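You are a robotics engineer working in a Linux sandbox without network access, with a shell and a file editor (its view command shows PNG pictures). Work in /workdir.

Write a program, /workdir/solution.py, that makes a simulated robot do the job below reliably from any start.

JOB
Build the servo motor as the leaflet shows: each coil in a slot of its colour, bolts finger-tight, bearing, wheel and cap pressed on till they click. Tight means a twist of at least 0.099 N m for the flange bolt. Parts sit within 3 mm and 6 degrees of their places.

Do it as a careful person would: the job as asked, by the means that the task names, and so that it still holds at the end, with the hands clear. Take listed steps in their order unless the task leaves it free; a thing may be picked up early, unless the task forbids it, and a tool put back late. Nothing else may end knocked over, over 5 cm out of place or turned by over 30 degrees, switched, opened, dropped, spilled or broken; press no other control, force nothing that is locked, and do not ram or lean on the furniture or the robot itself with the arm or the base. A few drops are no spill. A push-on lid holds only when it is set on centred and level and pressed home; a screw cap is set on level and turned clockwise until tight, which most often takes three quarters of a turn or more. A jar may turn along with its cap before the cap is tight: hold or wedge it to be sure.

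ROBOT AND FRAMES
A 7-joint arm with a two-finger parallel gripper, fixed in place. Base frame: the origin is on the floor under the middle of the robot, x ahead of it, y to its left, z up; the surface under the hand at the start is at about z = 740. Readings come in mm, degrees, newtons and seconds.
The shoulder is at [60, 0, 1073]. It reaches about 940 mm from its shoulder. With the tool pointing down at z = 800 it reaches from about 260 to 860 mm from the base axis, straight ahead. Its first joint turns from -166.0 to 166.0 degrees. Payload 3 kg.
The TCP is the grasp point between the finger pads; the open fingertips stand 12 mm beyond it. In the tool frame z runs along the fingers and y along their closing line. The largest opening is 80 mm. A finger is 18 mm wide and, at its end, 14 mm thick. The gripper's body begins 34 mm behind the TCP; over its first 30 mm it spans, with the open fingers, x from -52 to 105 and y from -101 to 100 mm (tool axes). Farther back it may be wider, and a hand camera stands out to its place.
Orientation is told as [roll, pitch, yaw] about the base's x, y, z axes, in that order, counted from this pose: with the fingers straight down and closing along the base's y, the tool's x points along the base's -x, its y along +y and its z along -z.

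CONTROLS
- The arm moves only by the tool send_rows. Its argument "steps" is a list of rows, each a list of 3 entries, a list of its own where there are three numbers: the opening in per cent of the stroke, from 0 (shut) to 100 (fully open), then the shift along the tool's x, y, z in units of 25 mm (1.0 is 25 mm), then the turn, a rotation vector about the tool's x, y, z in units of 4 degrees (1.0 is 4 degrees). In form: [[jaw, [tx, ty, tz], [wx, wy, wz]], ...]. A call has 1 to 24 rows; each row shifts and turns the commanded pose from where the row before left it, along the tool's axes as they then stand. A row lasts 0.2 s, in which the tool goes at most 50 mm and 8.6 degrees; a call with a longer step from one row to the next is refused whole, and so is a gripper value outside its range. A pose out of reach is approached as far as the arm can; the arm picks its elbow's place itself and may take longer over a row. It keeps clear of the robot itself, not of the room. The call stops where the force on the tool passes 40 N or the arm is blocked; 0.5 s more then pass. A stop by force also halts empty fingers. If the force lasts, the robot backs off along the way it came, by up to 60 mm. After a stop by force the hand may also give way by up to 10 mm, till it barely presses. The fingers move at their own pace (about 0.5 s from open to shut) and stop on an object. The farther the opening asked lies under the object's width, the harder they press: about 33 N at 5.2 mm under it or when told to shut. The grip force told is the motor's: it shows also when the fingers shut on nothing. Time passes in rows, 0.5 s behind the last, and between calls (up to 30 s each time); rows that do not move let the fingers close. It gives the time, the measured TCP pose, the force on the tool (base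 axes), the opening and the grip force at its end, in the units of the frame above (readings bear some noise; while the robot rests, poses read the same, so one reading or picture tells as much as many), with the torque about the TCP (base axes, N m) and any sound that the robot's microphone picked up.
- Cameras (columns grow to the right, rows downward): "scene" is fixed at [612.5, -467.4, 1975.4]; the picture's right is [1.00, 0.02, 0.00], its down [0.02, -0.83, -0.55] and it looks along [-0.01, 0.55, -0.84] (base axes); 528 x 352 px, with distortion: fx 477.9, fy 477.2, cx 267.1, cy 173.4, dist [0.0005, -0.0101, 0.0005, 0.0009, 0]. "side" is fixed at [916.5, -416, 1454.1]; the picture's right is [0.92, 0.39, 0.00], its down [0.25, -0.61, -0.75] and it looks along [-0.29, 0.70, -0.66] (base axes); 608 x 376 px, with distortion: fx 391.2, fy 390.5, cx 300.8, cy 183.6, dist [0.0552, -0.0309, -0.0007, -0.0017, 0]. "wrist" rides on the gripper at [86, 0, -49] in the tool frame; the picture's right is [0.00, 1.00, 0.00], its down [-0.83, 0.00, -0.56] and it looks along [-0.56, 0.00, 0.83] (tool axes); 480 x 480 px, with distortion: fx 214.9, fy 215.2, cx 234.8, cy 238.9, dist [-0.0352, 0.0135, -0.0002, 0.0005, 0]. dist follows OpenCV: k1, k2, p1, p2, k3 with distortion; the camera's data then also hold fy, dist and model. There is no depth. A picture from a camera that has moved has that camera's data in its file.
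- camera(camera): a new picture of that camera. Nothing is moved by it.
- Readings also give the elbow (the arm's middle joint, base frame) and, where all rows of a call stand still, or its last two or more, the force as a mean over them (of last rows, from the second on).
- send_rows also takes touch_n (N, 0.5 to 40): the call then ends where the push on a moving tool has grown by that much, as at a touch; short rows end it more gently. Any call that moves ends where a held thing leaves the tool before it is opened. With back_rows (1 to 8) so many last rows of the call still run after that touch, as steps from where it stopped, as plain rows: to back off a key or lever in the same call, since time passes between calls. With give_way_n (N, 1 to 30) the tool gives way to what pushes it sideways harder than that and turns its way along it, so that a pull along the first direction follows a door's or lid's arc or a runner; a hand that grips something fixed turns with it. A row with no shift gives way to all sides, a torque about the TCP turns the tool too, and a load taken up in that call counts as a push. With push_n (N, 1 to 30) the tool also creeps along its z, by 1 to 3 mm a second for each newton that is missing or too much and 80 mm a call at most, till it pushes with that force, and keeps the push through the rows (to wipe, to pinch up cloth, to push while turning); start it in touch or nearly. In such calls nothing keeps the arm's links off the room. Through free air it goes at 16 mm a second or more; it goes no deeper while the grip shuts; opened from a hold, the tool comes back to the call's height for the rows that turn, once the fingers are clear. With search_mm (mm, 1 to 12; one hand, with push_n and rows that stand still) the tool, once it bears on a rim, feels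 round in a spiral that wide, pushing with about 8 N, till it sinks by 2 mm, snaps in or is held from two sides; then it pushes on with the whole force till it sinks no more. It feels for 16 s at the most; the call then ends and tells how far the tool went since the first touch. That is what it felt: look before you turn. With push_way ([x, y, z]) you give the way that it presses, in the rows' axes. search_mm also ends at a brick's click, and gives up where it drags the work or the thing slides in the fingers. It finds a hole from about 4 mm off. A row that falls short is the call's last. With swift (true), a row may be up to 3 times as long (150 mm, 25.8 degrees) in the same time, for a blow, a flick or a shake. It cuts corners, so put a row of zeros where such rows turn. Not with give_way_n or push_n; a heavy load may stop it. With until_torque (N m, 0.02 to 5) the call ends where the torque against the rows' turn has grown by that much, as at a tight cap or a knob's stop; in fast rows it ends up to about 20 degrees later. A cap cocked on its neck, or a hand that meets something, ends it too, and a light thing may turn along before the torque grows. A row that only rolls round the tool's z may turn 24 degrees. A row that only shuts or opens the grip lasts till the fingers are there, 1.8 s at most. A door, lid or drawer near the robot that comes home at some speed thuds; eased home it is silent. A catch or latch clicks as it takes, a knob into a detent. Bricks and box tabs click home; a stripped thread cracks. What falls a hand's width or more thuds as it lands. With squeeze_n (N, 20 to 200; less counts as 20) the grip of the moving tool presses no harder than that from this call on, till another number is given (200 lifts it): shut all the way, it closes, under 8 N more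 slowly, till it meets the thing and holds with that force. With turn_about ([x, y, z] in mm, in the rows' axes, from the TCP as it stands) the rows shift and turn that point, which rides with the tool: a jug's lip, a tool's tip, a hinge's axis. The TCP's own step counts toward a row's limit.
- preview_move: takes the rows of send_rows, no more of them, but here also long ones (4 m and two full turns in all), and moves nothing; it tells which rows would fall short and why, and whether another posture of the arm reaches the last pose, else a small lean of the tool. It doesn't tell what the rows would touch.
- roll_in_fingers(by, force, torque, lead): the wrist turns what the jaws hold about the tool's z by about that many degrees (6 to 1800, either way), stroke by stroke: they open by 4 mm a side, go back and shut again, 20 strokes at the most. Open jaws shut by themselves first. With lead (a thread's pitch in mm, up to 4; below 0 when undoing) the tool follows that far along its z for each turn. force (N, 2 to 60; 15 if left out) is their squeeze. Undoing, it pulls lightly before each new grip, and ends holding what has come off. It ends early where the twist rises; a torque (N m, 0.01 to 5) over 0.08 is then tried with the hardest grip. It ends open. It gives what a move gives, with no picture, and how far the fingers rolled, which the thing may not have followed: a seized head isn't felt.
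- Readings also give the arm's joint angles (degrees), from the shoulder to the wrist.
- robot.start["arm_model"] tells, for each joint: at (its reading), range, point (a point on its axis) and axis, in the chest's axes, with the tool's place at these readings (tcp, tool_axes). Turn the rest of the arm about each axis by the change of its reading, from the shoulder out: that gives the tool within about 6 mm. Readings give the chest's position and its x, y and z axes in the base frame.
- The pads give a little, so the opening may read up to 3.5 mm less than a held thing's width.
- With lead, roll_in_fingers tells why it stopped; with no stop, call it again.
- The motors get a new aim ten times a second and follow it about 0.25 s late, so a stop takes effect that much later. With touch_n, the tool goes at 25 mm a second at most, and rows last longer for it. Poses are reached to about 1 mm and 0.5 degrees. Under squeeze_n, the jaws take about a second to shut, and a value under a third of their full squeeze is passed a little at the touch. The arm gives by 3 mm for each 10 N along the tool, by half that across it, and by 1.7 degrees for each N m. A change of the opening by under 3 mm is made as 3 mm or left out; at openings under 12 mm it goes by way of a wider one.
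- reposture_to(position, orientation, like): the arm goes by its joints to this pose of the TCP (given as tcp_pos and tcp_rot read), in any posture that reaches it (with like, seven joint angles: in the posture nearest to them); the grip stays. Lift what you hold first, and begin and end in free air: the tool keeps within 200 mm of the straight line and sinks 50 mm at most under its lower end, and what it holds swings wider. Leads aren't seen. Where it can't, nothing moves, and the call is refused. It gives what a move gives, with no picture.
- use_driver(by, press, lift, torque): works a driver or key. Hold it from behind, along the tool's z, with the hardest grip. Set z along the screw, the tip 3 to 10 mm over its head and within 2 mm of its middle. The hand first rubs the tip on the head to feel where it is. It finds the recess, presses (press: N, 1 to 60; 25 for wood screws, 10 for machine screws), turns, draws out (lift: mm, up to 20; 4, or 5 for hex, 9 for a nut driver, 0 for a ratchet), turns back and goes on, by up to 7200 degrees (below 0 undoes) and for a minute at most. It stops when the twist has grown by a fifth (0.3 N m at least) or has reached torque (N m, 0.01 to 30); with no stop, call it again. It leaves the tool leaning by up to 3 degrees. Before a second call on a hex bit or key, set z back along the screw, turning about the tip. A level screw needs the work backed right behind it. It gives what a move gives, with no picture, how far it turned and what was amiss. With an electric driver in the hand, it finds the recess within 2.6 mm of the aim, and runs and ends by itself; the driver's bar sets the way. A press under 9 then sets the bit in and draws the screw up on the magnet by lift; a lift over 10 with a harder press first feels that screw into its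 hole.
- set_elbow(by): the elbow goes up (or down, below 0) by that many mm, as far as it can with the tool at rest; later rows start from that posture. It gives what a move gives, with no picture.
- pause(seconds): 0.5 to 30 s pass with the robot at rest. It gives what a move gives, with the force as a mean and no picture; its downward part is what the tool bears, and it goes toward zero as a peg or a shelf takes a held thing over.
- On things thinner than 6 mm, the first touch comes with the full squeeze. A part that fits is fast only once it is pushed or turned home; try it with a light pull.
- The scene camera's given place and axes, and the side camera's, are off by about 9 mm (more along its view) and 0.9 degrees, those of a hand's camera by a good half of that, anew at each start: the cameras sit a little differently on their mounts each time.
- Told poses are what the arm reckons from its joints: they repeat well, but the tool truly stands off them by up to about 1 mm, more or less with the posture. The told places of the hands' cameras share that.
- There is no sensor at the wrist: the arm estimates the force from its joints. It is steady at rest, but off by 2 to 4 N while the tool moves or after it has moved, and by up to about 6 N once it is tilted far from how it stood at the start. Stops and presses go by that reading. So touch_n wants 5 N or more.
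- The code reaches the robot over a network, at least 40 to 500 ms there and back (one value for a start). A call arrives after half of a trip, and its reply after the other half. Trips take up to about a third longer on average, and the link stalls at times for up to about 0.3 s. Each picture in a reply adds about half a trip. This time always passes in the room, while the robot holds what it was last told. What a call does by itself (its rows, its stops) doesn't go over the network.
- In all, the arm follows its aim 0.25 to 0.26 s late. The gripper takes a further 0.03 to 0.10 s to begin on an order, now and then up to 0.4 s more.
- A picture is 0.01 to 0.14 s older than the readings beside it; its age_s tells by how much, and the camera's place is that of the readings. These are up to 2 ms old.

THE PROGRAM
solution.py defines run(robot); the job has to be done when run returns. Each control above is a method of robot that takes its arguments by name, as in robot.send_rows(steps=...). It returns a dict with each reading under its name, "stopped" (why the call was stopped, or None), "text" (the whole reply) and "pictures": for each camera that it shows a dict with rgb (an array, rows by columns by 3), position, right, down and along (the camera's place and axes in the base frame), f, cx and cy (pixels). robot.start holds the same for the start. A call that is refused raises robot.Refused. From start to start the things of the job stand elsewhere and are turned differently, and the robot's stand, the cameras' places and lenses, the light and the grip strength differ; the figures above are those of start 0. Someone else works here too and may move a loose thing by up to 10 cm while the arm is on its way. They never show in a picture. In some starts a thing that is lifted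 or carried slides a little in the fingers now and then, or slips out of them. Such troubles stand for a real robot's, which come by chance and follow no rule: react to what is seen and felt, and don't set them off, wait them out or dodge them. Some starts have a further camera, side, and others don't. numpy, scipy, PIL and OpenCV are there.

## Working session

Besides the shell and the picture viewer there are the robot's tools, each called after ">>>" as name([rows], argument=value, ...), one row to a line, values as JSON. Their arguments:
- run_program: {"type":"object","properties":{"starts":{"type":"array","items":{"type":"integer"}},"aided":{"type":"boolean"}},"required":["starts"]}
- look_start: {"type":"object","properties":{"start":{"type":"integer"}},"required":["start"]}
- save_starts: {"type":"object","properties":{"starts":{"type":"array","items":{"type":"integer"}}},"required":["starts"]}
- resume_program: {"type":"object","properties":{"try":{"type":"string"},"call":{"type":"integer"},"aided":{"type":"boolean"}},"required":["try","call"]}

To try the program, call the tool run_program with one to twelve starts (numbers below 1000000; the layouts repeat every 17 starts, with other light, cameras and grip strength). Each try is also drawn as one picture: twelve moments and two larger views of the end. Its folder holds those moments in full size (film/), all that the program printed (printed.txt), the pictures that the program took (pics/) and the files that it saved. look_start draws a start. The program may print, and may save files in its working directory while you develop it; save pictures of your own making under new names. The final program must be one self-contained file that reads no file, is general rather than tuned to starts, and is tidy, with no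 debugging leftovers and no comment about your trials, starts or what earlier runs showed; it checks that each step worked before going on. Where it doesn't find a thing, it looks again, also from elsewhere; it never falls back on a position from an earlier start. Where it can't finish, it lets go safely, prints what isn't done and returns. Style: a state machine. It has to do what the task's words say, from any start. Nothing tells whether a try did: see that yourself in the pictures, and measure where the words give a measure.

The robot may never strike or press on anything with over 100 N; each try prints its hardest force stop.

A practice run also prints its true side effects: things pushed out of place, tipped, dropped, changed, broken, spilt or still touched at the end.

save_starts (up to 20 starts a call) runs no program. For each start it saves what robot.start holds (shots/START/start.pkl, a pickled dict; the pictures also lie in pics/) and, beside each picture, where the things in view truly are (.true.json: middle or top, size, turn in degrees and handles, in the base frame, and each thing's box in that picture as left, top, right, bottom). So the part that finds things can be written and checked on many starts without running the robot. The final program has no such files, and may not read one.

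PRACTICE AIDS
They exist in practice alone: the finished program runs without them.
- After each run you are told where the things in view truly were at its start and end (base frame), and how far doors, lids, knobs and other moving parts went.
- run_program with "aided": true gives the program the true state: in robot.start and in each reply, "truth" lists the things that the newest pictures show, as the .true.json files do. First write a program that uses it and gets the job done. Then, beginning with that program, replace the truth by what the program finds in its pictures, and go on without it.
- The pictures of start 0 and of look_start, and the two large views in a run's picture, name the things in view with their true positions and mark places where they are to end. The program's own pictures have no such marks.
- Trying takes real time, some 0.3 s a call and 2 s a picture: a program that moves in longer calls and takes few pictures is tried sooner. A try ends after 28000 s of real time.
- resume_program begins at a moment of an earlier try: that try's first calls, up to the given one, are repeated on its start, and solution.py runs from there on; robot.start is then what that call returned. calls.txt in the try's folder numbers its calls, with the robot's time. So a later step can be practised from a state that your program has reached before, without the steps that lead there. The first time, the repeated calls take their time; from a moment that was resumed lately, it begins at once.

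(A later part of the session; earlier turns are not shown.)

```bash
cd /workdir; ls runs | tail -20; cat runs/012_start51/printed.txt | tail -20; wc -l src/*.py
```

```text
009_start6
009_start7
009_start8
009_start9
010_start2
010_start7
011_start2
011_start7
012_start12
012_start13
012_start14
012_start15
012_start16
012_start51
012_start53
012_start54
012_start57
012_start58
012_start59
012_start60
   108 src/a_base.py
    65 src/b_kin.py
   218 src/c_solids.py
    52 src/d_hand.py
    44 src/d_models.py
   100 src/e_view.py
    74 src/f_calib.py
   135 src/g_fit.py
   127 src/h_search.py
   222 src/i_world.py
    78 src/j_grips.py
   160 src/k_plan.py
    77 src/l_arm.py
   462 src/m_job.py
    71 src/z_dev.py
  1993 total
```

```bash
cd /workdir; cat src/m_job.py
```

```text
# ------------------------------------------------------------------------------------------------------------ the job

Step = namedtuple('Step', 'model level entry push clicks')
"""A part's foot is at 'level' over the bench when it is home, and clear of the motor at 'entry'."""
STEPS = ([Step(COILS[colour], 52, 116, 10, False) for colour in (RED, YELLOW, BLUE) for _ in range(3)]
         + [Step(RING, 108, 117, 8, False), Step(ROTOR, 16, 125, 10, False), Step(BEARING, 126, 160, 30, True),
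            Step(REAR, 91.5, 160, 12, False)] + [Step(BOLT, 91, 133, 8, False)] * 4
         + [Step(WHEEL, 143, 160, 26, True), Step(CAP, 128.5, 160, 28, True)])
SLOT_RADIUS = 37.7
BOLT_TORQUE, BOLT_LEAD, BOLT_HOME = 0.2, 1.25, 81.5
PATIENCE = 16
Target = namedtuple('Target', 'goals extras entry push home')
"""Poses to bring a part to, their costs, the level that it is lowered from, the push, and whether it is home there."""


class Trouble(Exception):
    """A move has not gone as planned."""


class Job:
    """The state machine. Each state is a method that gives the next one."""

    def __init__(self, robot):
        self.start, self.arm, self.planner = robot.start, Arm(robot), Planner(Kinematics(robot.start))
        self.bench = Bench(self.planner.kinematics.shoulder * [1, 1, 0] + TABLE * Z)
        self.steps, self.slots, self.loose_bolts = list(STEPS), [], []
        self.part = self.hold = self.plan = self.target = self.clue = None
        self.views, self.sight = [], np.zeros(3)
        self.attempts, self.rounds, self.sweeps, self.failures = 0, 0, 0, Counter()

    def run(self):
        state = self.survey
        while state:
            try:
                state = state()
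            except Trouble:
                state = self.recover

    # Moving and looking

    def others(self):
        return self.bench.things(self.part)

    def obstacles(self):
        return self.bench.things() if self.hold is None else self.others()

    def watch_load(self):
        if self.hold is not None:
            self.part.pose = self.arm.pose @ self.hold
            if self.arm.opening <= self.plan.grip.width - 5:
                raise Trouble

    def travel(self, stop):
        arm = self.arm
        load = np.zeros((0, 3)) if self.hold is None else carry(self.hold, self.part.model.shell[::12])
        for _ in range(4):
            postures, poses = self.planner.route(arm.joints, arm.pose, stop, arm.opening, load, self.obstacles())
            arm.follow(poses[1:])
            self.watch_load()
            if 'force' in (arm.stopped or ''):
                raise Trouble
            move, spin = difference(poses, arm.pose)
            planned = postures[np.argmin(length(move) + 6 * length(spin))]
            drift, here = abs(arm.joints - planned).max(), arm.pose
            if drift > (25 if arm.is_at(stop.pose, 8) else 8):
                for joints in np.linspace(arm.joints, planned, int(drift / 33) + 2)[1:]:
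                    arm.reposture(here, joints)
                    self.watch_load()
            if arm.is_at(stop.pose, 8):
                return
        raise Trouble

    def beside(self, stop, tool):
        """The stop at another pose of the tool, near a known one."""
        return stop._replace(pose=tool, joints=self.planner.kinematics.solve(tool[None], stop.joints, False)[0][0])

    def look_at(self, points, things, distance, count=1, eyes=()):
        """New views of the points from different sides."""
        views = []
        for _ in range(count):
            stop = self.planner.viewpoint(points, self.bench.things(), things, self.arm.joints, distance,
                                          [*eyes, *(view.eye for view in views)])
            if stop:
                self.arm.jaw = 100.0
                self.travel(stop)
                views.append(self.arm.look())
        return views

    def look_at_thing(self, thing, count=1, eyes=()):
        points = carry(thing.pose, thing.model.shell[::len(thing.model.shell) // 30])
        return self.look_at(points, self.bench.things(thing), 125 + thing.model.radius, count, eyes)

    def look_around(self, place):
        points = place * [1, 1, 0] + 100 * heading(spread(0, 360, 30)) + (TABLE + 10) * Z
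        return self.look_at(points, self.bench.things(), 260, 4)

    def sweep(self):
        """Views of the whole bench: outward in one arc, and straight down in a wider one."""
        scene, angles = View(self.start['pictures']['scene']), np.arange(-150, 151, 5.0)
        places = self.bench.base + heading(angles)[:, None] * np.arange(300, 900, 20.0)[:, None]
        mat = angles[(sample(classify(scene.rgb), scene.project(places)[0])[..., MAT] > 128).mean(1) > 0.25]
        low, high = np.array([mat.min(), mat.max()]) + (0, 9, -9)[self.sweeps % 3]
        self.sweeps += 1
        inner = turn(Z, spread(low, high, 28)[::-1]) @ shift(390, 0, 275) @ DOWN
        outer = turn(Z, spread(low, high, 19)) @ shift(690, 0, 300) @ pose(np.c_[-Y, -X, -Z]) @ inverse(CAMERA_MOUNT)
        poses, views = shift(self.bench.base) @ np.concatenate([inner, outer]), []
        self.arm.jaw = 100.0
        for tool, cost, joints in zip(poses, *self.planner.appraise(poses, 80, self.bench.things(), 10.0, False)):
            if np.isfinite(cost):
                self.travel(Stop(tool, joints, 80, cost))
                views.append(self.arm.look())
        return views

    def measure_in_hand(self, view):
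        """Finds how the part sits in the fingers, about as expected or slid, and tells how well the view shows that."""
        model, axes, others, expected = self.part.model, self.arm.pose[:3, :3], self.others(), self.arm.pose @ self.hold
        steady, slid = Thing(model, expected), Thing(model, expected)
        fit(steady, [view], others, (1, 0.3, 1, 1, 1.5, 1), axes=axes)
        doubt = (4, 0.4, 4, 1, 3, 1) if model is BOLT else (6, 0.4, 6, 1.5, 12, 1.5)
        grope(slid, [view], others, doubt, axes, rounds=7)
        fit(slid, [view], others, doubt, axes=axes, prior=aligned(model, expected, slid.pose))
        steady.score, slid.score = (rate(trial, [view], others) or 0 for trial in (steady, slid))
        best = slid if slid.score > 1.15 * steady.score + 0.05 else steady
        self.part.pose = aligned(model, best.pose, expected)
        self.hold = inverse(self.arm.pose) @ self.part.pose
        return best.score

    # Where parts go

    def seats(self):
        """The free places in the motor for the part of this step."""
        step, housing = self.steps[0], self.bench.the(HOUSING).pose
        if step.model is BOLT:
            holes = self.bench.the(REAR).pose @ shift(LUG_PLACES)
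            seats = shift(holes[:, :3, 3] * [1, 1, 0] + (TABLE + step.level) * Z)
        elif step.model in COILS.values():
            angles = np.array([angle for angle, colour in self.slots if COILS[colour] is step.model], float)
            seats = housing @ turn(Z, angles) @ shift(SLOT_RADIUS, 0, step.level)
        else:
            seats = housing[None] @ shift(step.level * Z)
        taken = [thing.pose[:2, 3] for thing in self.bench.fitted if thing.model is step.model]
        return np.array([seat for seat in seats if all(length(seat[:2, 3] - place) > 12 for place in taken)])

    def home(self):
        """Where the hand takes the part of this step. A bolt is let go when it is well into its hole."""
        step = self.steps[0]
        short = np.array([17.0, 21, 24, 27]) if step.model is BOLT else np.zeros(1)
        goals = (self.seats()[:, None] @ turns_of(step.model)).reshape(-1, 4, 4)
        return Target((shift(short[:, None] * Z)[:, None] @ goals).reshape(-1, 4, 4),
                      np.repeat(0.25 * (short - short[0]), len(goals)), TABLE + step.entry, step.push, True)

    def resting_places(self):
        """Where the part may be put down to be gripped anew, the most useful first."""
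        model, stand = self.part.model, self.bench.the(STAND)
        spots = shift(self.bench.free_spots(self.part))[:, None] @ turn(Z, np.arange(0, 360, 30))
        if model is ROTOR and stand and (self.part.tilt > 8 or self.hold is not None):
            yield Target(stand.pose @ shift(6 * Z) @ turns_of(model), 0, TABLE + 43, 8, False)
        ups = {BOLT: [[(1, 0, 0.08), (-1, 0, 0.08)]], ROTOR: [[X, -X]], CAP: [[Z], [X, -X]]}.get(model, [[Z]])
        for group in ups + [[(-0.29, 1, 0), (-0.29, -1, 0)]] * (model in COILS.values()):
            rests = np.array([resting(model, up) for up in group])
            yield Target((spots[:, :, None] @ rests).reshape(-1, 4, 4), 0, None, 0, False)

    # States

    def survey(self):
        """Looks over the bench and finds the motor, and what stands tall around it."""
        if self.sweeps == 3:
            return self.finish
        self.views = self.sweep()
        self.arm.mount = Calibration(self.views).mount
        self.bench.find_fixtures(self.views)
        self.bench.take_stock(self.views, Counter([ROTOR]))
        return self.study if self.bench.the(HOUSING) else self.survey

    def study(self):
        """Looks at the motor from all round, learns from it how the camera sits, and finds its slots and the parts."""
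        bench, housing = self.bench, self.bench.the(HOUSING)
        close = self.look_at(carry(housing.pose, 56 * heading(spread(0, 360, 20)) + 96 * Z), [housing], 200, 5)
        views = self.views + close
        calibration = Calibration(views)
        bench.find_fixtures(views)
        housing = bench.the(HOUSING)
        if housing is None or len(close) < 3:
            return self.survey
        housing.pose = shift(housing.pose[:3, 3]) @ turn(Z, bearing_of(housing.pose[:3, 0]))
        grope(housing, close, bench.things(housing), (4, 4, 2, 0.01, 0.01, 3), rounds=7)
        fit(housing, close, bench.things(housing), (4, 4, 2, 0.01, 0.01, 3))
        calibration.anchor(housing, close, bench.things(housing))
        self.arm.mount = calibration.mount
        for thing in bench.things(housing):
            fit(thing, best_views(thing, views, bench.things(thing)), bench.things(thing), (3, 3, 1.5, 0.01, 0.01, 2))
        self.slots = read_slots(housing, close, bench.things(housing))
        bench.take_stock(views, self.wanted())
        return self.choose

    def wanted(self):
        return Counter(step.model for step in self.steps)

    def choose(self):
        """Takes up the next step of the leaflet, with the handiest of its parts."""
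        self.part = self.hold = None
        self.attempts, self.rounds = self.attempts + 1, self.rounds + 1
        if self.attempts > PATIENCE or self.rounds > 8 * PATIENCE:
            return self.finish
        if self.loose_bolts and not self.wanted()[BOLT]:
            return self.tighten
        if not self.steps:
            return self.finish
        parts = [thing for thing in self.bench.loose if thing.model is self.steps[0].model]
        if not parts:
            return self.search
        self.part = min(parts, key=lambda thing: 500 * self.failures[thing] - 500 * thing.score
                        + length(thing.middle - self.bench.base))
        return self.inspect

    def search(self):
        """Looks for missing parts: around where one was last seen, or else all over the bench."""
        clue, self.clue = self.clue, None
        self.bench.take_stock(self.sweep() if clue is None else self.look_around(clue), self.wanted(), clue)
        return self.choose

    def lose(self):
        """Notes that the part is not where it was thought to be."""
        self.bench.loose.remove(self.part)
        self.clue, self.part, self.hold = self.part.middle, None, None
        return self.search

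    def inspect(self):
        """Takes a close look at the part."""
        self.views = self.look_at_thing(self.part, 1 if self.part.tilt < 8 else 2)
        if (self.bench.confirm(self.part, self.views) or 0) < 0.8 * PLAUSIBLE:
            self.bench.mistakes.append(self.part)
            return self.lose
        return self.prepare

    def prepare(self):
        """Plans to take the part to the motor, or else to where it can be gripped better, or to clear its way."""
        part, wanted = self.part, self.part.model is self.steps[0].model
        for self.target in [self.home()] * wanted + list(self.resting_places()):
            self.plan = self.planner.plan(part, *self.target[:2], self.others(), self.target.home)
            if self.plan:
                return self.approach
        self.failures[part] += 1
        neighbours = [thing for thing in self.bench.loose if thing.model is not part.model
                      and length(thing.middle - part.middle) < thing.model.radius + 100]
        if wanted and neighbours and self.failures[part] > 1:
            self.part = min(neighbours, key=lambda thing: length(thing.middle - part.middle) + 99 * self.failures[thing])
            return self.inspect
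        return self.choose

    def approach(self):
        """Brings the open hand before the part, and makes sure that the part is still there."""
        part, pick, expected = self.part, self.plan.pick, self.part.pose
        self.arm.jaw = max(pick.opening, 50) / 0.8
        self.travel(self.beside(pick, pick.pose @ shift(0, 0, -STAND_OFF)))
        view = self.arm.look()
        self.views.append(view)
        self.bench.confirm(part, self.views)
        score = rate(part, [view], self.others())
        if score is not None and score < 0.6 * PLAUSIBLE:
            return self.lose
        tool = aligned(part.model, part.pose, expected) @ inverse(expected) @ pick.pose
        move, spin = difference(pick.pose, tool)
        if max(length(move), length(spin) / 2) > 3:
            return self.prepare if len(self.views) < 5 else self.choose
        self.plan = self.plan._replace(pick=pick._replace(pose=tool))
        return self.grasp

    def grasp(self):
        """Closes in on the part, shuts the fingers on it and lifts it."""
        arm, part, pick, grip = self.arm, self.part, self.plan.pick, self.plan.grip
        arm.open_to(pick.opening)
        if any(arm.creep(pick.pose) or arm.is_at(pick.pose, 2.5) for _ in range(2)):
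            arm.open_to(0)
        if not -4.5 < arm.opening - grip.width < 2.5:
            arm.open_to(pick.opening)
            arm.move(pick.pose @ shift(0, 0, -STAND_OFF), 15.0)
            return self.lose
        self.hold = squared(aligned(part.model, inverse(arm.pose) @ part.pose, inverse(grip.pose)), grip)
        arm.move(shift(60 * Z) @ arm.pose, 15.0)
        self.watch_load()
        return self.carry if self.measure_in_hand(arm.look()) > 0.6 * PLAUSIBLE else self.put_back

    def aim(self):
        """Chooses the best goal for the part as it now sits in the fingers, and tells whether there is one."""
        grip = self.plan.grip._replace(pose=inverse(self.hold))
        goal, place = self.planner.places(grip, *self.target[:2], self.others(), self.arm.joints)
        if np.isfinite(place.cost):
            self.plan = self.plan._replace(goal=goal, place=place)
        return np.isfinite(place.cost)

    def above(self, height):
        """The tool's pose that holds the part so much higher than where it is to be lowered from."""
        goal = self.plan.goal
        return shift((height + (self.target.entry - goal[2, 3] if self.target.entry else 12)) * Z) @ self.plan.place.pose

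    def carry(self):
        """Takes the part to just over its goal, and checks there how it sits in the fingers."""
        for looks in range(4):
            if not self.aim() and self.target.home:
                return self.put_back
            if looks and self.arm.is_at(self.above(22), 12):
                break
            self.travel(self.beside(self.plan.place, self.above(22)))
            view = self.arm.look()
            self.measure_in_hand(view)
            self.sight = self.sighting(view)
        return self.insert

    def sighting(self, view):
        """How far from where it was reckoned the hand's camera now sees that which takes the part."""
        guide = self.bench.the({BEARING: ROTOR, REAR: ROTOR, BOLT: REAR, WHEEL: REAR, CAP: REAR}.get(self.part.model,
                                                                                                    HOUSING))
        if not self.target.home or guide is None:
            return np.zeros(3)
        seen = Thing(guide.model, guide.pose)
        fit(seen, [view], self.bench.things(guide), (0.5, 0.5, 0.3, 0.01, 0.01, 0.1))
        return (seen.middle - guide.middle) * [1, 1, 0]

    def put_back(self):
        """Finds a place to put the part down, as it cannot go on with this grip; if need be, the one it came from."""
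        self.failures[self.part] += 1
        for self.target in self.resting_places():
            if self.aim():
                return self.carry
        origin = self.plan.pick._replace(opening=self.plan.grip.width + 6)
        self.plan = self.plan._replace(goal=origin.pose @ self.hold, place=origin)
        self.target = Target(self.plan.goal[None], 0, None, 0, False)
        return self.carry

    def insert(self):
        """Lowers the part by feel, and presses it home."""
        arm, target, model = self.arm, self.target, self.part.model
        entry, place = shift(self.sight) @ self.above(0), shift(self.sight) @ self.plan.place.pose
        if target.home and model in (BEARING, REAR):
            tip = carry(self.bench.the(ROTOR).pose, ROTOR.height * Z[None])[0]
            entry = shift((tip - self.plan.goal[:3, 3]) * [1, 1, 0]) @ entry
        arm.move(shift(6 * Z) @ entry, 15.0)
        arm.move(entry)
        rest, arm.clicked = arm.force, False
        clicks, within = target.home and self.steps[0].clicks, 4.0 if model is BOLT else 2.0

        def missing():
            self.watch_load()
            return arm.pose[2, 3] - place[2, 3]

        arm.creep(shift(-2.5 * Z) @ place, 7.0)
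        for search in (None, 3, 5):
            if target.push and (not arm.clicked if clicks else missing() > within - 0.6):
                arm.press(target.push, search)
        seated = missing() < within or (clicks and arm.clicked) or not target.push
        arm.unload(rest)
        if seated:
            return self.release
        self.failures[self.part] += 1
        arm.move(shift((entry[2, 3] + 22 - arm.pose[2, 3]) * Z) @ arm.pose, 12.0)
        self.watch_load()
        return self.carry if self.failures[self.part] % 3 and target.home else self.put_back

    def release(self):
        """Lets go of the part and draws back."""
        arm = self.arm
        self.watch_load()
        arm.open_to(self.plan.place.opening)
        self.hold = None
        if self.part.model is BOLT:
            arm.open_to(24)
        arm.move(arm.pose @ shift(0, 0, -25), 10.0)
        arm.jaw = max(arm.jaw, 70.0)
        arm.move(arm.pose @ shift(0, 0, 25 - STAND_OFF))
        return self.check if self.target.home else self.choose

    def check(self):
        """Makes sure that the part sits in its place: it is seen there, or else at least nowhere around the motor."""
        bench, part, others = self.bench, self.part, self.others()
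        seat = min(self.seats(), key=lambda seat: length(seat[:3, 3] - part.pose[:3, 3]))
        seat, views = aligned(part.model, seat, part.pose), [self.arm.look()]
        part.pose = seat
        for more in (part.model in (ROTOR, BEARING, REAR, BOLT), 2):
            views += self.look_at_thing(part, more, [view.eye for view in views])
            part.pose, doubt = seat, (1, 1, 1, 1.5, 1.5, 1.5)
            grope(part, views, others, doubt)
            fit(part, views, others, doubt, prior=aligned(part.model, seat, part.pose))
            part.score = rate(part, views, others) or 0
            if part.score > 0.7 * PLAUSIBLE:
                break
        bench.loose.remove(part)
        if part.score <= 0.7 * PLAUSIBLE:
            known = len(bench.loose)
            bench.take_stock(self.look_around(part.middle), self.wanted(), part.middle)
            if any(thing.model is part.model for thing in bench.loose[known:]):
                return self.choose
        if part.model not in (ROTOR, REAR):
            part.pose = seat
        if part.model in (BEARING, REAR):
            bench.the(ROTOR).pose = self.straightened(bench.the(ROTOR), views)
        bench.fitted.append(part)
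        self.loose_bolts += [part] * (part.model is BOLT)
        self.steps.pop(0)
        self.attempts = 0
        return self.choose

    def straightened(self, rotor, views):
        """The pose of the rotor once something has been pressed onto it."""
        seen = Thing(ROTOR, rotor.pose)
        grope(seen, views, self.bench.things(rotor), (1, 1, 0.3, 1, 1, 0.1))
        fit(seen, views, self.bench.things(rotor), (1, 1, 0.3, 1, 1, 0.1))
        return seen.pose

    def tighten(self):
        """Turns a bolt in with the fingers till it is tight."""
        arm, bolt = self.arm, self.loose_bolts[0]
        goals = shift(bolt.pose[:3, 3]) @ turns_of(BOLT)
        _, stop = self.planner.places(HEAD_GRIP, goals, 0, self.bench.things(bolt), arm.joints)
        arm.jaw = 26 / 0.8
        self.travel(self.beside(stop, shift(40 * Z) @ stop.pose))
        arm.creep(stop.pose)
        arm.open_to(0)
        there = abs(arm.opening - HEAD_GRIP.width) < 5
        for _ in range(4 * there):
            arm.roll(1800, BOLT_TORQUE, BOLT_LEAD)
            if 'twist' in arm.text or arm.stopped:
                break
        arm.open_to(26)
        arm.move(shift(45 * Z) @ arm.pose, 15.0)
        self.loose_bolts.pop(0)
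        if there:
            bolt.pose, self.attempts = shift(*bolt.pose[:2, 3], TABLE + BOLT_HOME), 0
        else:
            self.bench.fitted.remove(bolt)
            self.steps.insert(0, next(step for step in STEPS if step.model is BOLT))
        return self.choose

    def recover(self):
        """Gets clear after a mishap. A part that is still held is put down, and any other is looked for again."""
        arm, held = self.arm, self.hold is not None and self.arm.opening > self.plan.grip.width - 5
        self.attempts += 1
        if held and self.attempts > PATIENCE:
            arm.creep(shift((TABLE - arm.pose[2, 3]) * Z) @ arm.pose)
            held = False
        if not held:
            self.hold = None
            arm.open_to(max(arm.opening + 12, 30))
        arm.move(shift(40 * Z) @ arm.pose, 15.0)
        if held:
            return self.put_back
        if not self.slots:
            return self.survey
        return self.lose if self.part in self.bench.loose else self.choose

    def finish(self):
        """Takes the hand out of the way and tells what is left."""
        self.arm.move(shift(60 * Z) @ self.arm.pose)
        left = [f'{count} x {model.name}' for model, count in self.wanted().items()]
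        left += [f'tightening {len(self.loose_bolts)} x bolt'] * bool(self.loose_bolts)
        print('Not done: ' + ', '.join(left) if left else 'The motor is built.')


def run(robot):
    Job(robot).run()
```

```bash
cd /workdir; ls -la runs/012_start51 runs/012_start12 runs/012_start13 runs/012_start53; cat runs/012_start51/log.txt | tail; cat runs/012_start12/log.txt | tail; free -m; nproc
```

```text
runs/012_start12:
total 124
drwxr-xr-x  4 agent agent   4096 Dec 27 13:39 .
drwxr-xr-x 39 agent agent   4096 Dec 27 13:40 ..
drwxr-xr-x  2 agent agent   4096 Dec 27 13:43 .link
-rw-r--r--  1 agent agent   1251 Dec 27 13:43 log.txt
drwxr-xr-x  2 agent agent   4096 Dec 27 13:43 pics
-rw-r--r--  1 agent agent      0 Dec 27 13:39 printed.txt
-rw-r--r--  1 agent agent 105035 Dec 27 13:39 solution.py

runs/012_start13:
total 50584
drwxr-xr-x  4 agent agent     4096 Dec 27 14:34 .
drwxr-xr-x 39 agent agent     4096 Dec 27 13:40 ..
-rw-r--r--  1 agent agent    12637 Jan  1  1970 calls.txt
drwxr-xr-x  2 agent agent     4096 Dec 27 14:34 film
-rw-r--r--  1 agent agent  1485608 Jan  1  1970 film.png
-rw-r--r--  1 agent agent 50078909 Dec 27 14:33 log.pkl
-rw-r--r--  1 agent agent    70235 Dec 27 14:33 log.txt
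drwxr-xr-x  2 agent agent    12288 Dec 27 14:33 pics
-rw-r--r--  1 agent agent       20 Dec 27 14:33 printed.txt
-rw-r--r--  1 agent agent   105035 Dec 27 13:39 solution.py

runs/012_start51:
total 1404
drwxr-xr-x  4 agent agent    4096 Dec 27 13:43 .
drwxr-xr-x 39 agent agent    4096 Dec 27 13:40 ..
-rw-r--r--  1 agent agent     444 Jan  1  1970 calls.txt
drwxr-xr-x  2 agent agent    4096 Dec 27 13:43 film
-rw-r--r--  1 agent agent 1304562 Jan  1  1970 film.png
-rw-r--r--  1 agent agent    1027 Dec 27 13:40 log.txt
drwxr-xr-x  2 agent agent    4096 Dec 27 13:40 pics
-rw-r--r--  1 agent agent       0 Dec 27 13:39 printed.txt
-rw-r--r--  1 agent agent  105035 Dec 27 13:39 solution.py

runs/012_start53:
total 124
drwxr-xr-x  4 agent agent   4096 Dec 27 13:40 .
drwxr-xr-x 39 agent agent   4096 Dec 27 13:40 ..
drwxr-xr-x  2 agent agent   4096 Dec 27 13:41 .link
-rw-r--r--  1 agent agent    843 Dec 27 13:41 log.txt
drwxr-xr-x  2 agent agent   4096 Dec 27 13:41 pics
-rw-r--r--  1 agent agent      0 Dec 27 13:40 printed.txt
-rw-r--r--  1 agent agent 105035 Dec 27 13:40 solution.py
   #15 t26 send6  [682.6 167.6 952.7] F [0.9 1.1 0.2] w 80.0 
   pic 5 
   #17 t28 send6  [610.1 338.9 951.6] F [ 0.3 -0.4 -0.3] w 80.0 
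   pic 6 
   #19 t31 send6  [489.6 482.7 952. ] F [0.  0.3 0.1] w 80.0 
   pic 7 
   #21 t33 send6  [332.7 584.9 952. ] F [0.  1.7 1. ] w 80.0 
   pic 8 
   #23 t36 send6  [152.8 639.  952.2] F [-0.2  2.1 -0.4] w 80.0 
   pic 9 
   #22 t61 send12  [395.5 393.8 959. ] F [ 0.3 -0.8 -1.9] w 80.1 
   pic 10 
   #24 t66 send14  [412.7 344.6 948.1] F [ 0.2 -1.5  0.7] w 80.1 
   pic 11 
   #26 t74 send10  [362.  344.2 949.2] F [-0.2 -1.5 -0.3] w 80.1 
   pic 12 
   #28 t79 send14  [378.8 393.1 959. ] F [ 0.6 -2.2 -0.9] w 80.1 
   pic 13 
   #30 t82 send8  [305.8 388.  927.7] F [ 0.7 -1.1 -0.8] w 80.1 
   pic 14 
               total        used        free      shared  buff/cache   available
Mem:            3984         327        3577          13         302        3657
Swap:              0           0           0
2
```

```bash
cd /workdir; cat src/l_arm.py src/z_dev.py
```

```text
# ------------------------------------------------------------------------------------------------------------ the arm

class Arm:
    """The robot's controls, in terms of poses."""

    def __init__(self, robot):
        self.robot, self.mount, self.jaw = robot, CAMERA_MOUNT, 100.0
        self.clicked = False
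        self.read(robot.start)

    def read(self, reply):
        self.pose = pose(Rotation.from_euler('xyz', reply['tcp_rot'], degrees=True).as_matrix(), reply['tcp_pos']) @ DOWN
        self.joints, self.force = np.array(reply['joint angles']), np.array(reply['contact_force'])
        self.opening, self.stopped, self.text = reply['grip_width'], reply.get('stopped'), reply.get('text', '')
        self.clicked |= any(sound in str(reply.get('heard', self.text)) for sound in ('snap', 'click'))

    def row(self, step=np.eye(4)):
        return [float(self.jaw), (step[:3, 3] / 25).tolist(), (rotation_vector(step[:3, :3]) / 4).tolist()]

    def send(self, rows, **options):
        """Runs the rows, and tells whether they ran to their end."""
        for i in range(0, len(rows), 24):
            self.read(self.robot.send_rows(steps=rows[i:i + 24], **options))
            if self.stopped:
                return False
        return True

    def follow(self, poses, **options):
        steps = inverse(np.concatenate([self.pose[None], poses[:-1]])) @ poses
        return self.send([self.row(step) for step in steps] + [self.row()], **options)

    def move(self, goal, step=30.0):
        return self.follow(line(self.pose, goal, step, 6.0))

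    def creep(self, goal, touch=8.0, gentle=12.0):
        """Goes straight to the goal, over the last stretch very slowly, unless it touches something."""
        whole = max(length(difference(self.pose, goal)[0]), 1e-3)
        near = nudge(self.pose, *np.multiply(difference(self.pose, goal), max(0.0, 1 - gentle / whole)))
        return self.follow(np.concatenate([line(self.pose, near, 12.0, 4.0), line(near, goal, 2.5)]), touch_n=touch)

    def is_at(self, goal, within=4.0):
        move, spin = difference(self.pose, goal)
        return length(move) < within and length(spin) < within

    def open_to(self, opening):
        self.jaw = min(opening / 0.8, 100.0)
        self.send([self.row()])

    def press(self, force, search=None):
        options = {'search_mm': search} if search else {}
        self.send([self.row()] * 8, push_n=force, push_way=(-self.pose[2, :3]).tolist(), **options)

    def unload(self, rest):
        """Rises till the tool bears on nothing harder than it did at rest."""
        for _ in range(4):
            push = self.force[2] - rest[2]
            if push > 3.5:
                self.move(shift(0.3 * push * Z) @ self.pose)

    def reposture(self, goal, joints):
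        angles = Rotation.from_matrix((goal @ DOWN)[:3, :3]).as_euler('xyz', degrees=True)
        try:
            self.read(self.robot.reposture_to(position=goal[:3, 3].tolist(), orientation=angles.tolist(),
                                              like=joints.tolist()))
        except self.robot.Refused:
            pass

    def roll(self, angle, torque, lead):
        self.read(self.robot.roll_in_fingers(by=angle, force=20, torque=torque, lead=lead))
        self.jaw = self.opening / 0.8

    def look(self):
        view = View(self.robot.camera(camera='wrist')['pictures']['wrist'], self.pose, self.opening)
        view.mount(self.mount)
        return view


# ---- development logging
import pickle,time,traceback,resource
np.set_printoptions(suppress=True,linewidth=250,precision=1)
LOG=open('log.txt','w');DATA=dict(pics=[],states=[]);T0=time.time()
def log(*a): print(*a,file=LOG,flush=True)
class Spy:
    def __init__(s,r): s.r=r;s.start=r.start;s.Refused=r.Refused;s.t=0;s.n=0;s.job=None
    def __getattr__(s,name):
        def call(**k):
            s.n+=1
            try: d=getattr(s.r,name)(**k)
            except s.r.Refused as e: log('   REFUSED',name,e);raise
            s.t=d.get('time') or s.t;J=s.job
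            if name=='camera':
                p=dict(d['pictures']['wrist']);p['rgb']=cv2.imencode('.png',np.ascontiguousarray(p['rgb']))[1];p.update(tool=J.arm.pose,w=J.arm.opening,state=len(DATA['states'])-1,truth=d.get('truth'),hold=J.hold)
                DATA['pics'].append(p);e=''
                if J.part is not None and d.get('truth'):
                    c=[x for x in d['truth'] if J.part.model.name in x['name']];m=J.part.middle if J.hold is None else carry(J.arm.pose@J.hold,J.part.model.middle[None])[0]
                    if c: x=min(c,key=lambda x:length(m-x['centre']));e=f"true {x['centre']} yaw{x['yaw']} tilt{x['tilt']}"
                log('   pic',len(DATA['pics'])-1,e)
            else:
                extra=[l for l in d['text'].split('\n') if 'joints allow' not in l and not l.startswith(('time','tcp_','contact_f','moment','grip_w','grasp_f','joint a','elbow','chest','stops so','mean f'))]
                o={a:b for a,b in k.items() if a not in('steps','push_way','position','orientation','like')}
                log(f"   #{s.n} t{s.t:.0f} {name[:4]}{len(k.get('steps',[])) or ''}",o or '',np.array(d['tcp_pos']),'F',np.array(d['contact_force']),'w',d['grip_width'],' | '.join(extra)[:500 if name[:4]=='roll' else 200])
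                if 'heard' in d['text'] and not DATA.get('k'): DATA['k']=1;log('   keys',list(d),d.get('heard'))
            return d
        return call
def spy_state(name):
    f=getattr(Job,name)
    def g(s):
        p=s.part
        DATA['states'].append(dict(name=name,mount=s.arm.mount,slots=s.slots,steps=len(s.steps),hold=s.hold,part=p and (p.model.name,p.pose),**{k:[(t.model.name,t.pose,t.score) for t in getattr(s.bench,k)] for k in('fixed','loose','fitted')}))
        log(f'{name.upper()} [{len(DATA["states"])-1}]',*((p.model.name,p.middle,f'yaw{bearing_of(p.pose[:3,0]):.1f} tilt{p.tilt:.1f} s{p.score or 0:.2f}') if p else ()),f'real{time.time()-T0:.0f} cpu{time.process_time():.0f}')
        try: r=f(s)
        except Trouble: log('  TROUBLE',traceback.format_exc().strip().split('\n')[-4:-2]);raise
        if name in('study','search'): log('  ',*(f'{t.model.name}{t.middle.round()}t{t.tilt:.0f}s{t.score:.2f}' for t in s.bench.loose+s.bench.fixed[:1]),s.slots[:3] if name=='study' else '')
        if name=='prepare' and s.plan: P=s.plan;log(f'   plan home={s.target.home} w{P.grip.width} grip{P.grip.cost:.1f} pick{P.pick.cost:.1f}/{angle_between(P.pick.pose[:3,2],-Z):.0f} open{P.pick.opening:.0f} place{P.place.cost:.1f}/{angle_between(P.place.pose[:3,2],-Z):.0f}',P.goal[:3,3])
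        if name=='carry' and r.__name__=='insert': log('   goal',s.plan.goal[:3,3],'sight',s.sight)
        if name=='check' and p: log('   checked',DATA.get('fit'),f'tilt{p.tilt:.1f} yaw{bearing_of(p.pose[:3,0]):.1f} s{p.score or 0:.2f}')
        return r
    g.__name__=name;setattr(Job,name,g)
for n in 'survey study choose search inspect prepare approach grasp carry put_back insert release check tighten recover finish'.split(): spy_state(n)
def _m(s,view,f=Job.measure_in_hand):
    b=s.part.pose=s.arm.pose@s.hold;r=f(s,view);R=s.arm.pose[:3,:3];c=shift(s.part.model.middle);m,w=difference(b@c,s.part.pose@c)
    log('   inhand',m@R,w@R,f's{r:.2f}',s.part.middle,f'tilt{s.part.tilt:.1f}');return r
Job.measure_in_hand=_m
def _c(s,t,v,f=Bench.confirm):
    a=t.middle;r=f(s,t,v)
    if len(v)<4: log('   confirm',t.model.name,t.middle-a,f'tilt{t.tilt:.0f}',r and round(r,2))
    return r
Bench.confirm=_c
def _r(t,v,o,f=rate):
    DATA['fit']=(t.middle,round(float(t.tilt),1));return f(t,v,o)
rate=_r
def skip(J):
    f=Job.finish
    def finish(s):
        if s.slots and s.attempts>PATIENCE and (s.steps or s.loose_bolts) and DATA.setdefault('skips',0)<2 and not (s.steps and s.steps[0].model in (ROTOR,REAR)):
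            DATA['skips']+=1;log('SKIP');(s.loose_bolts if s.loose_bolts and not s.wanted()[BOLT] else s.steps).pop(0);s.attempts=0;return s.choose
        return f(s)
    Job.finish=finish
def run(robot):
    S=Spy(robot);J=S.job=Job(S)
    DEV(J)
    try: J.run()
    except Exception: log(traceback.format_exc());print(traceback.format_exc()[-600:])
    log('END t',S.t,'mem',resource.getrusage(0).ru_maxrss//1000,'cpu',time.process_time())
    DATA['start']=robot.start;pickle.dump(DATA,open('log.pkl','wb'))
def DEV(J): pass
```

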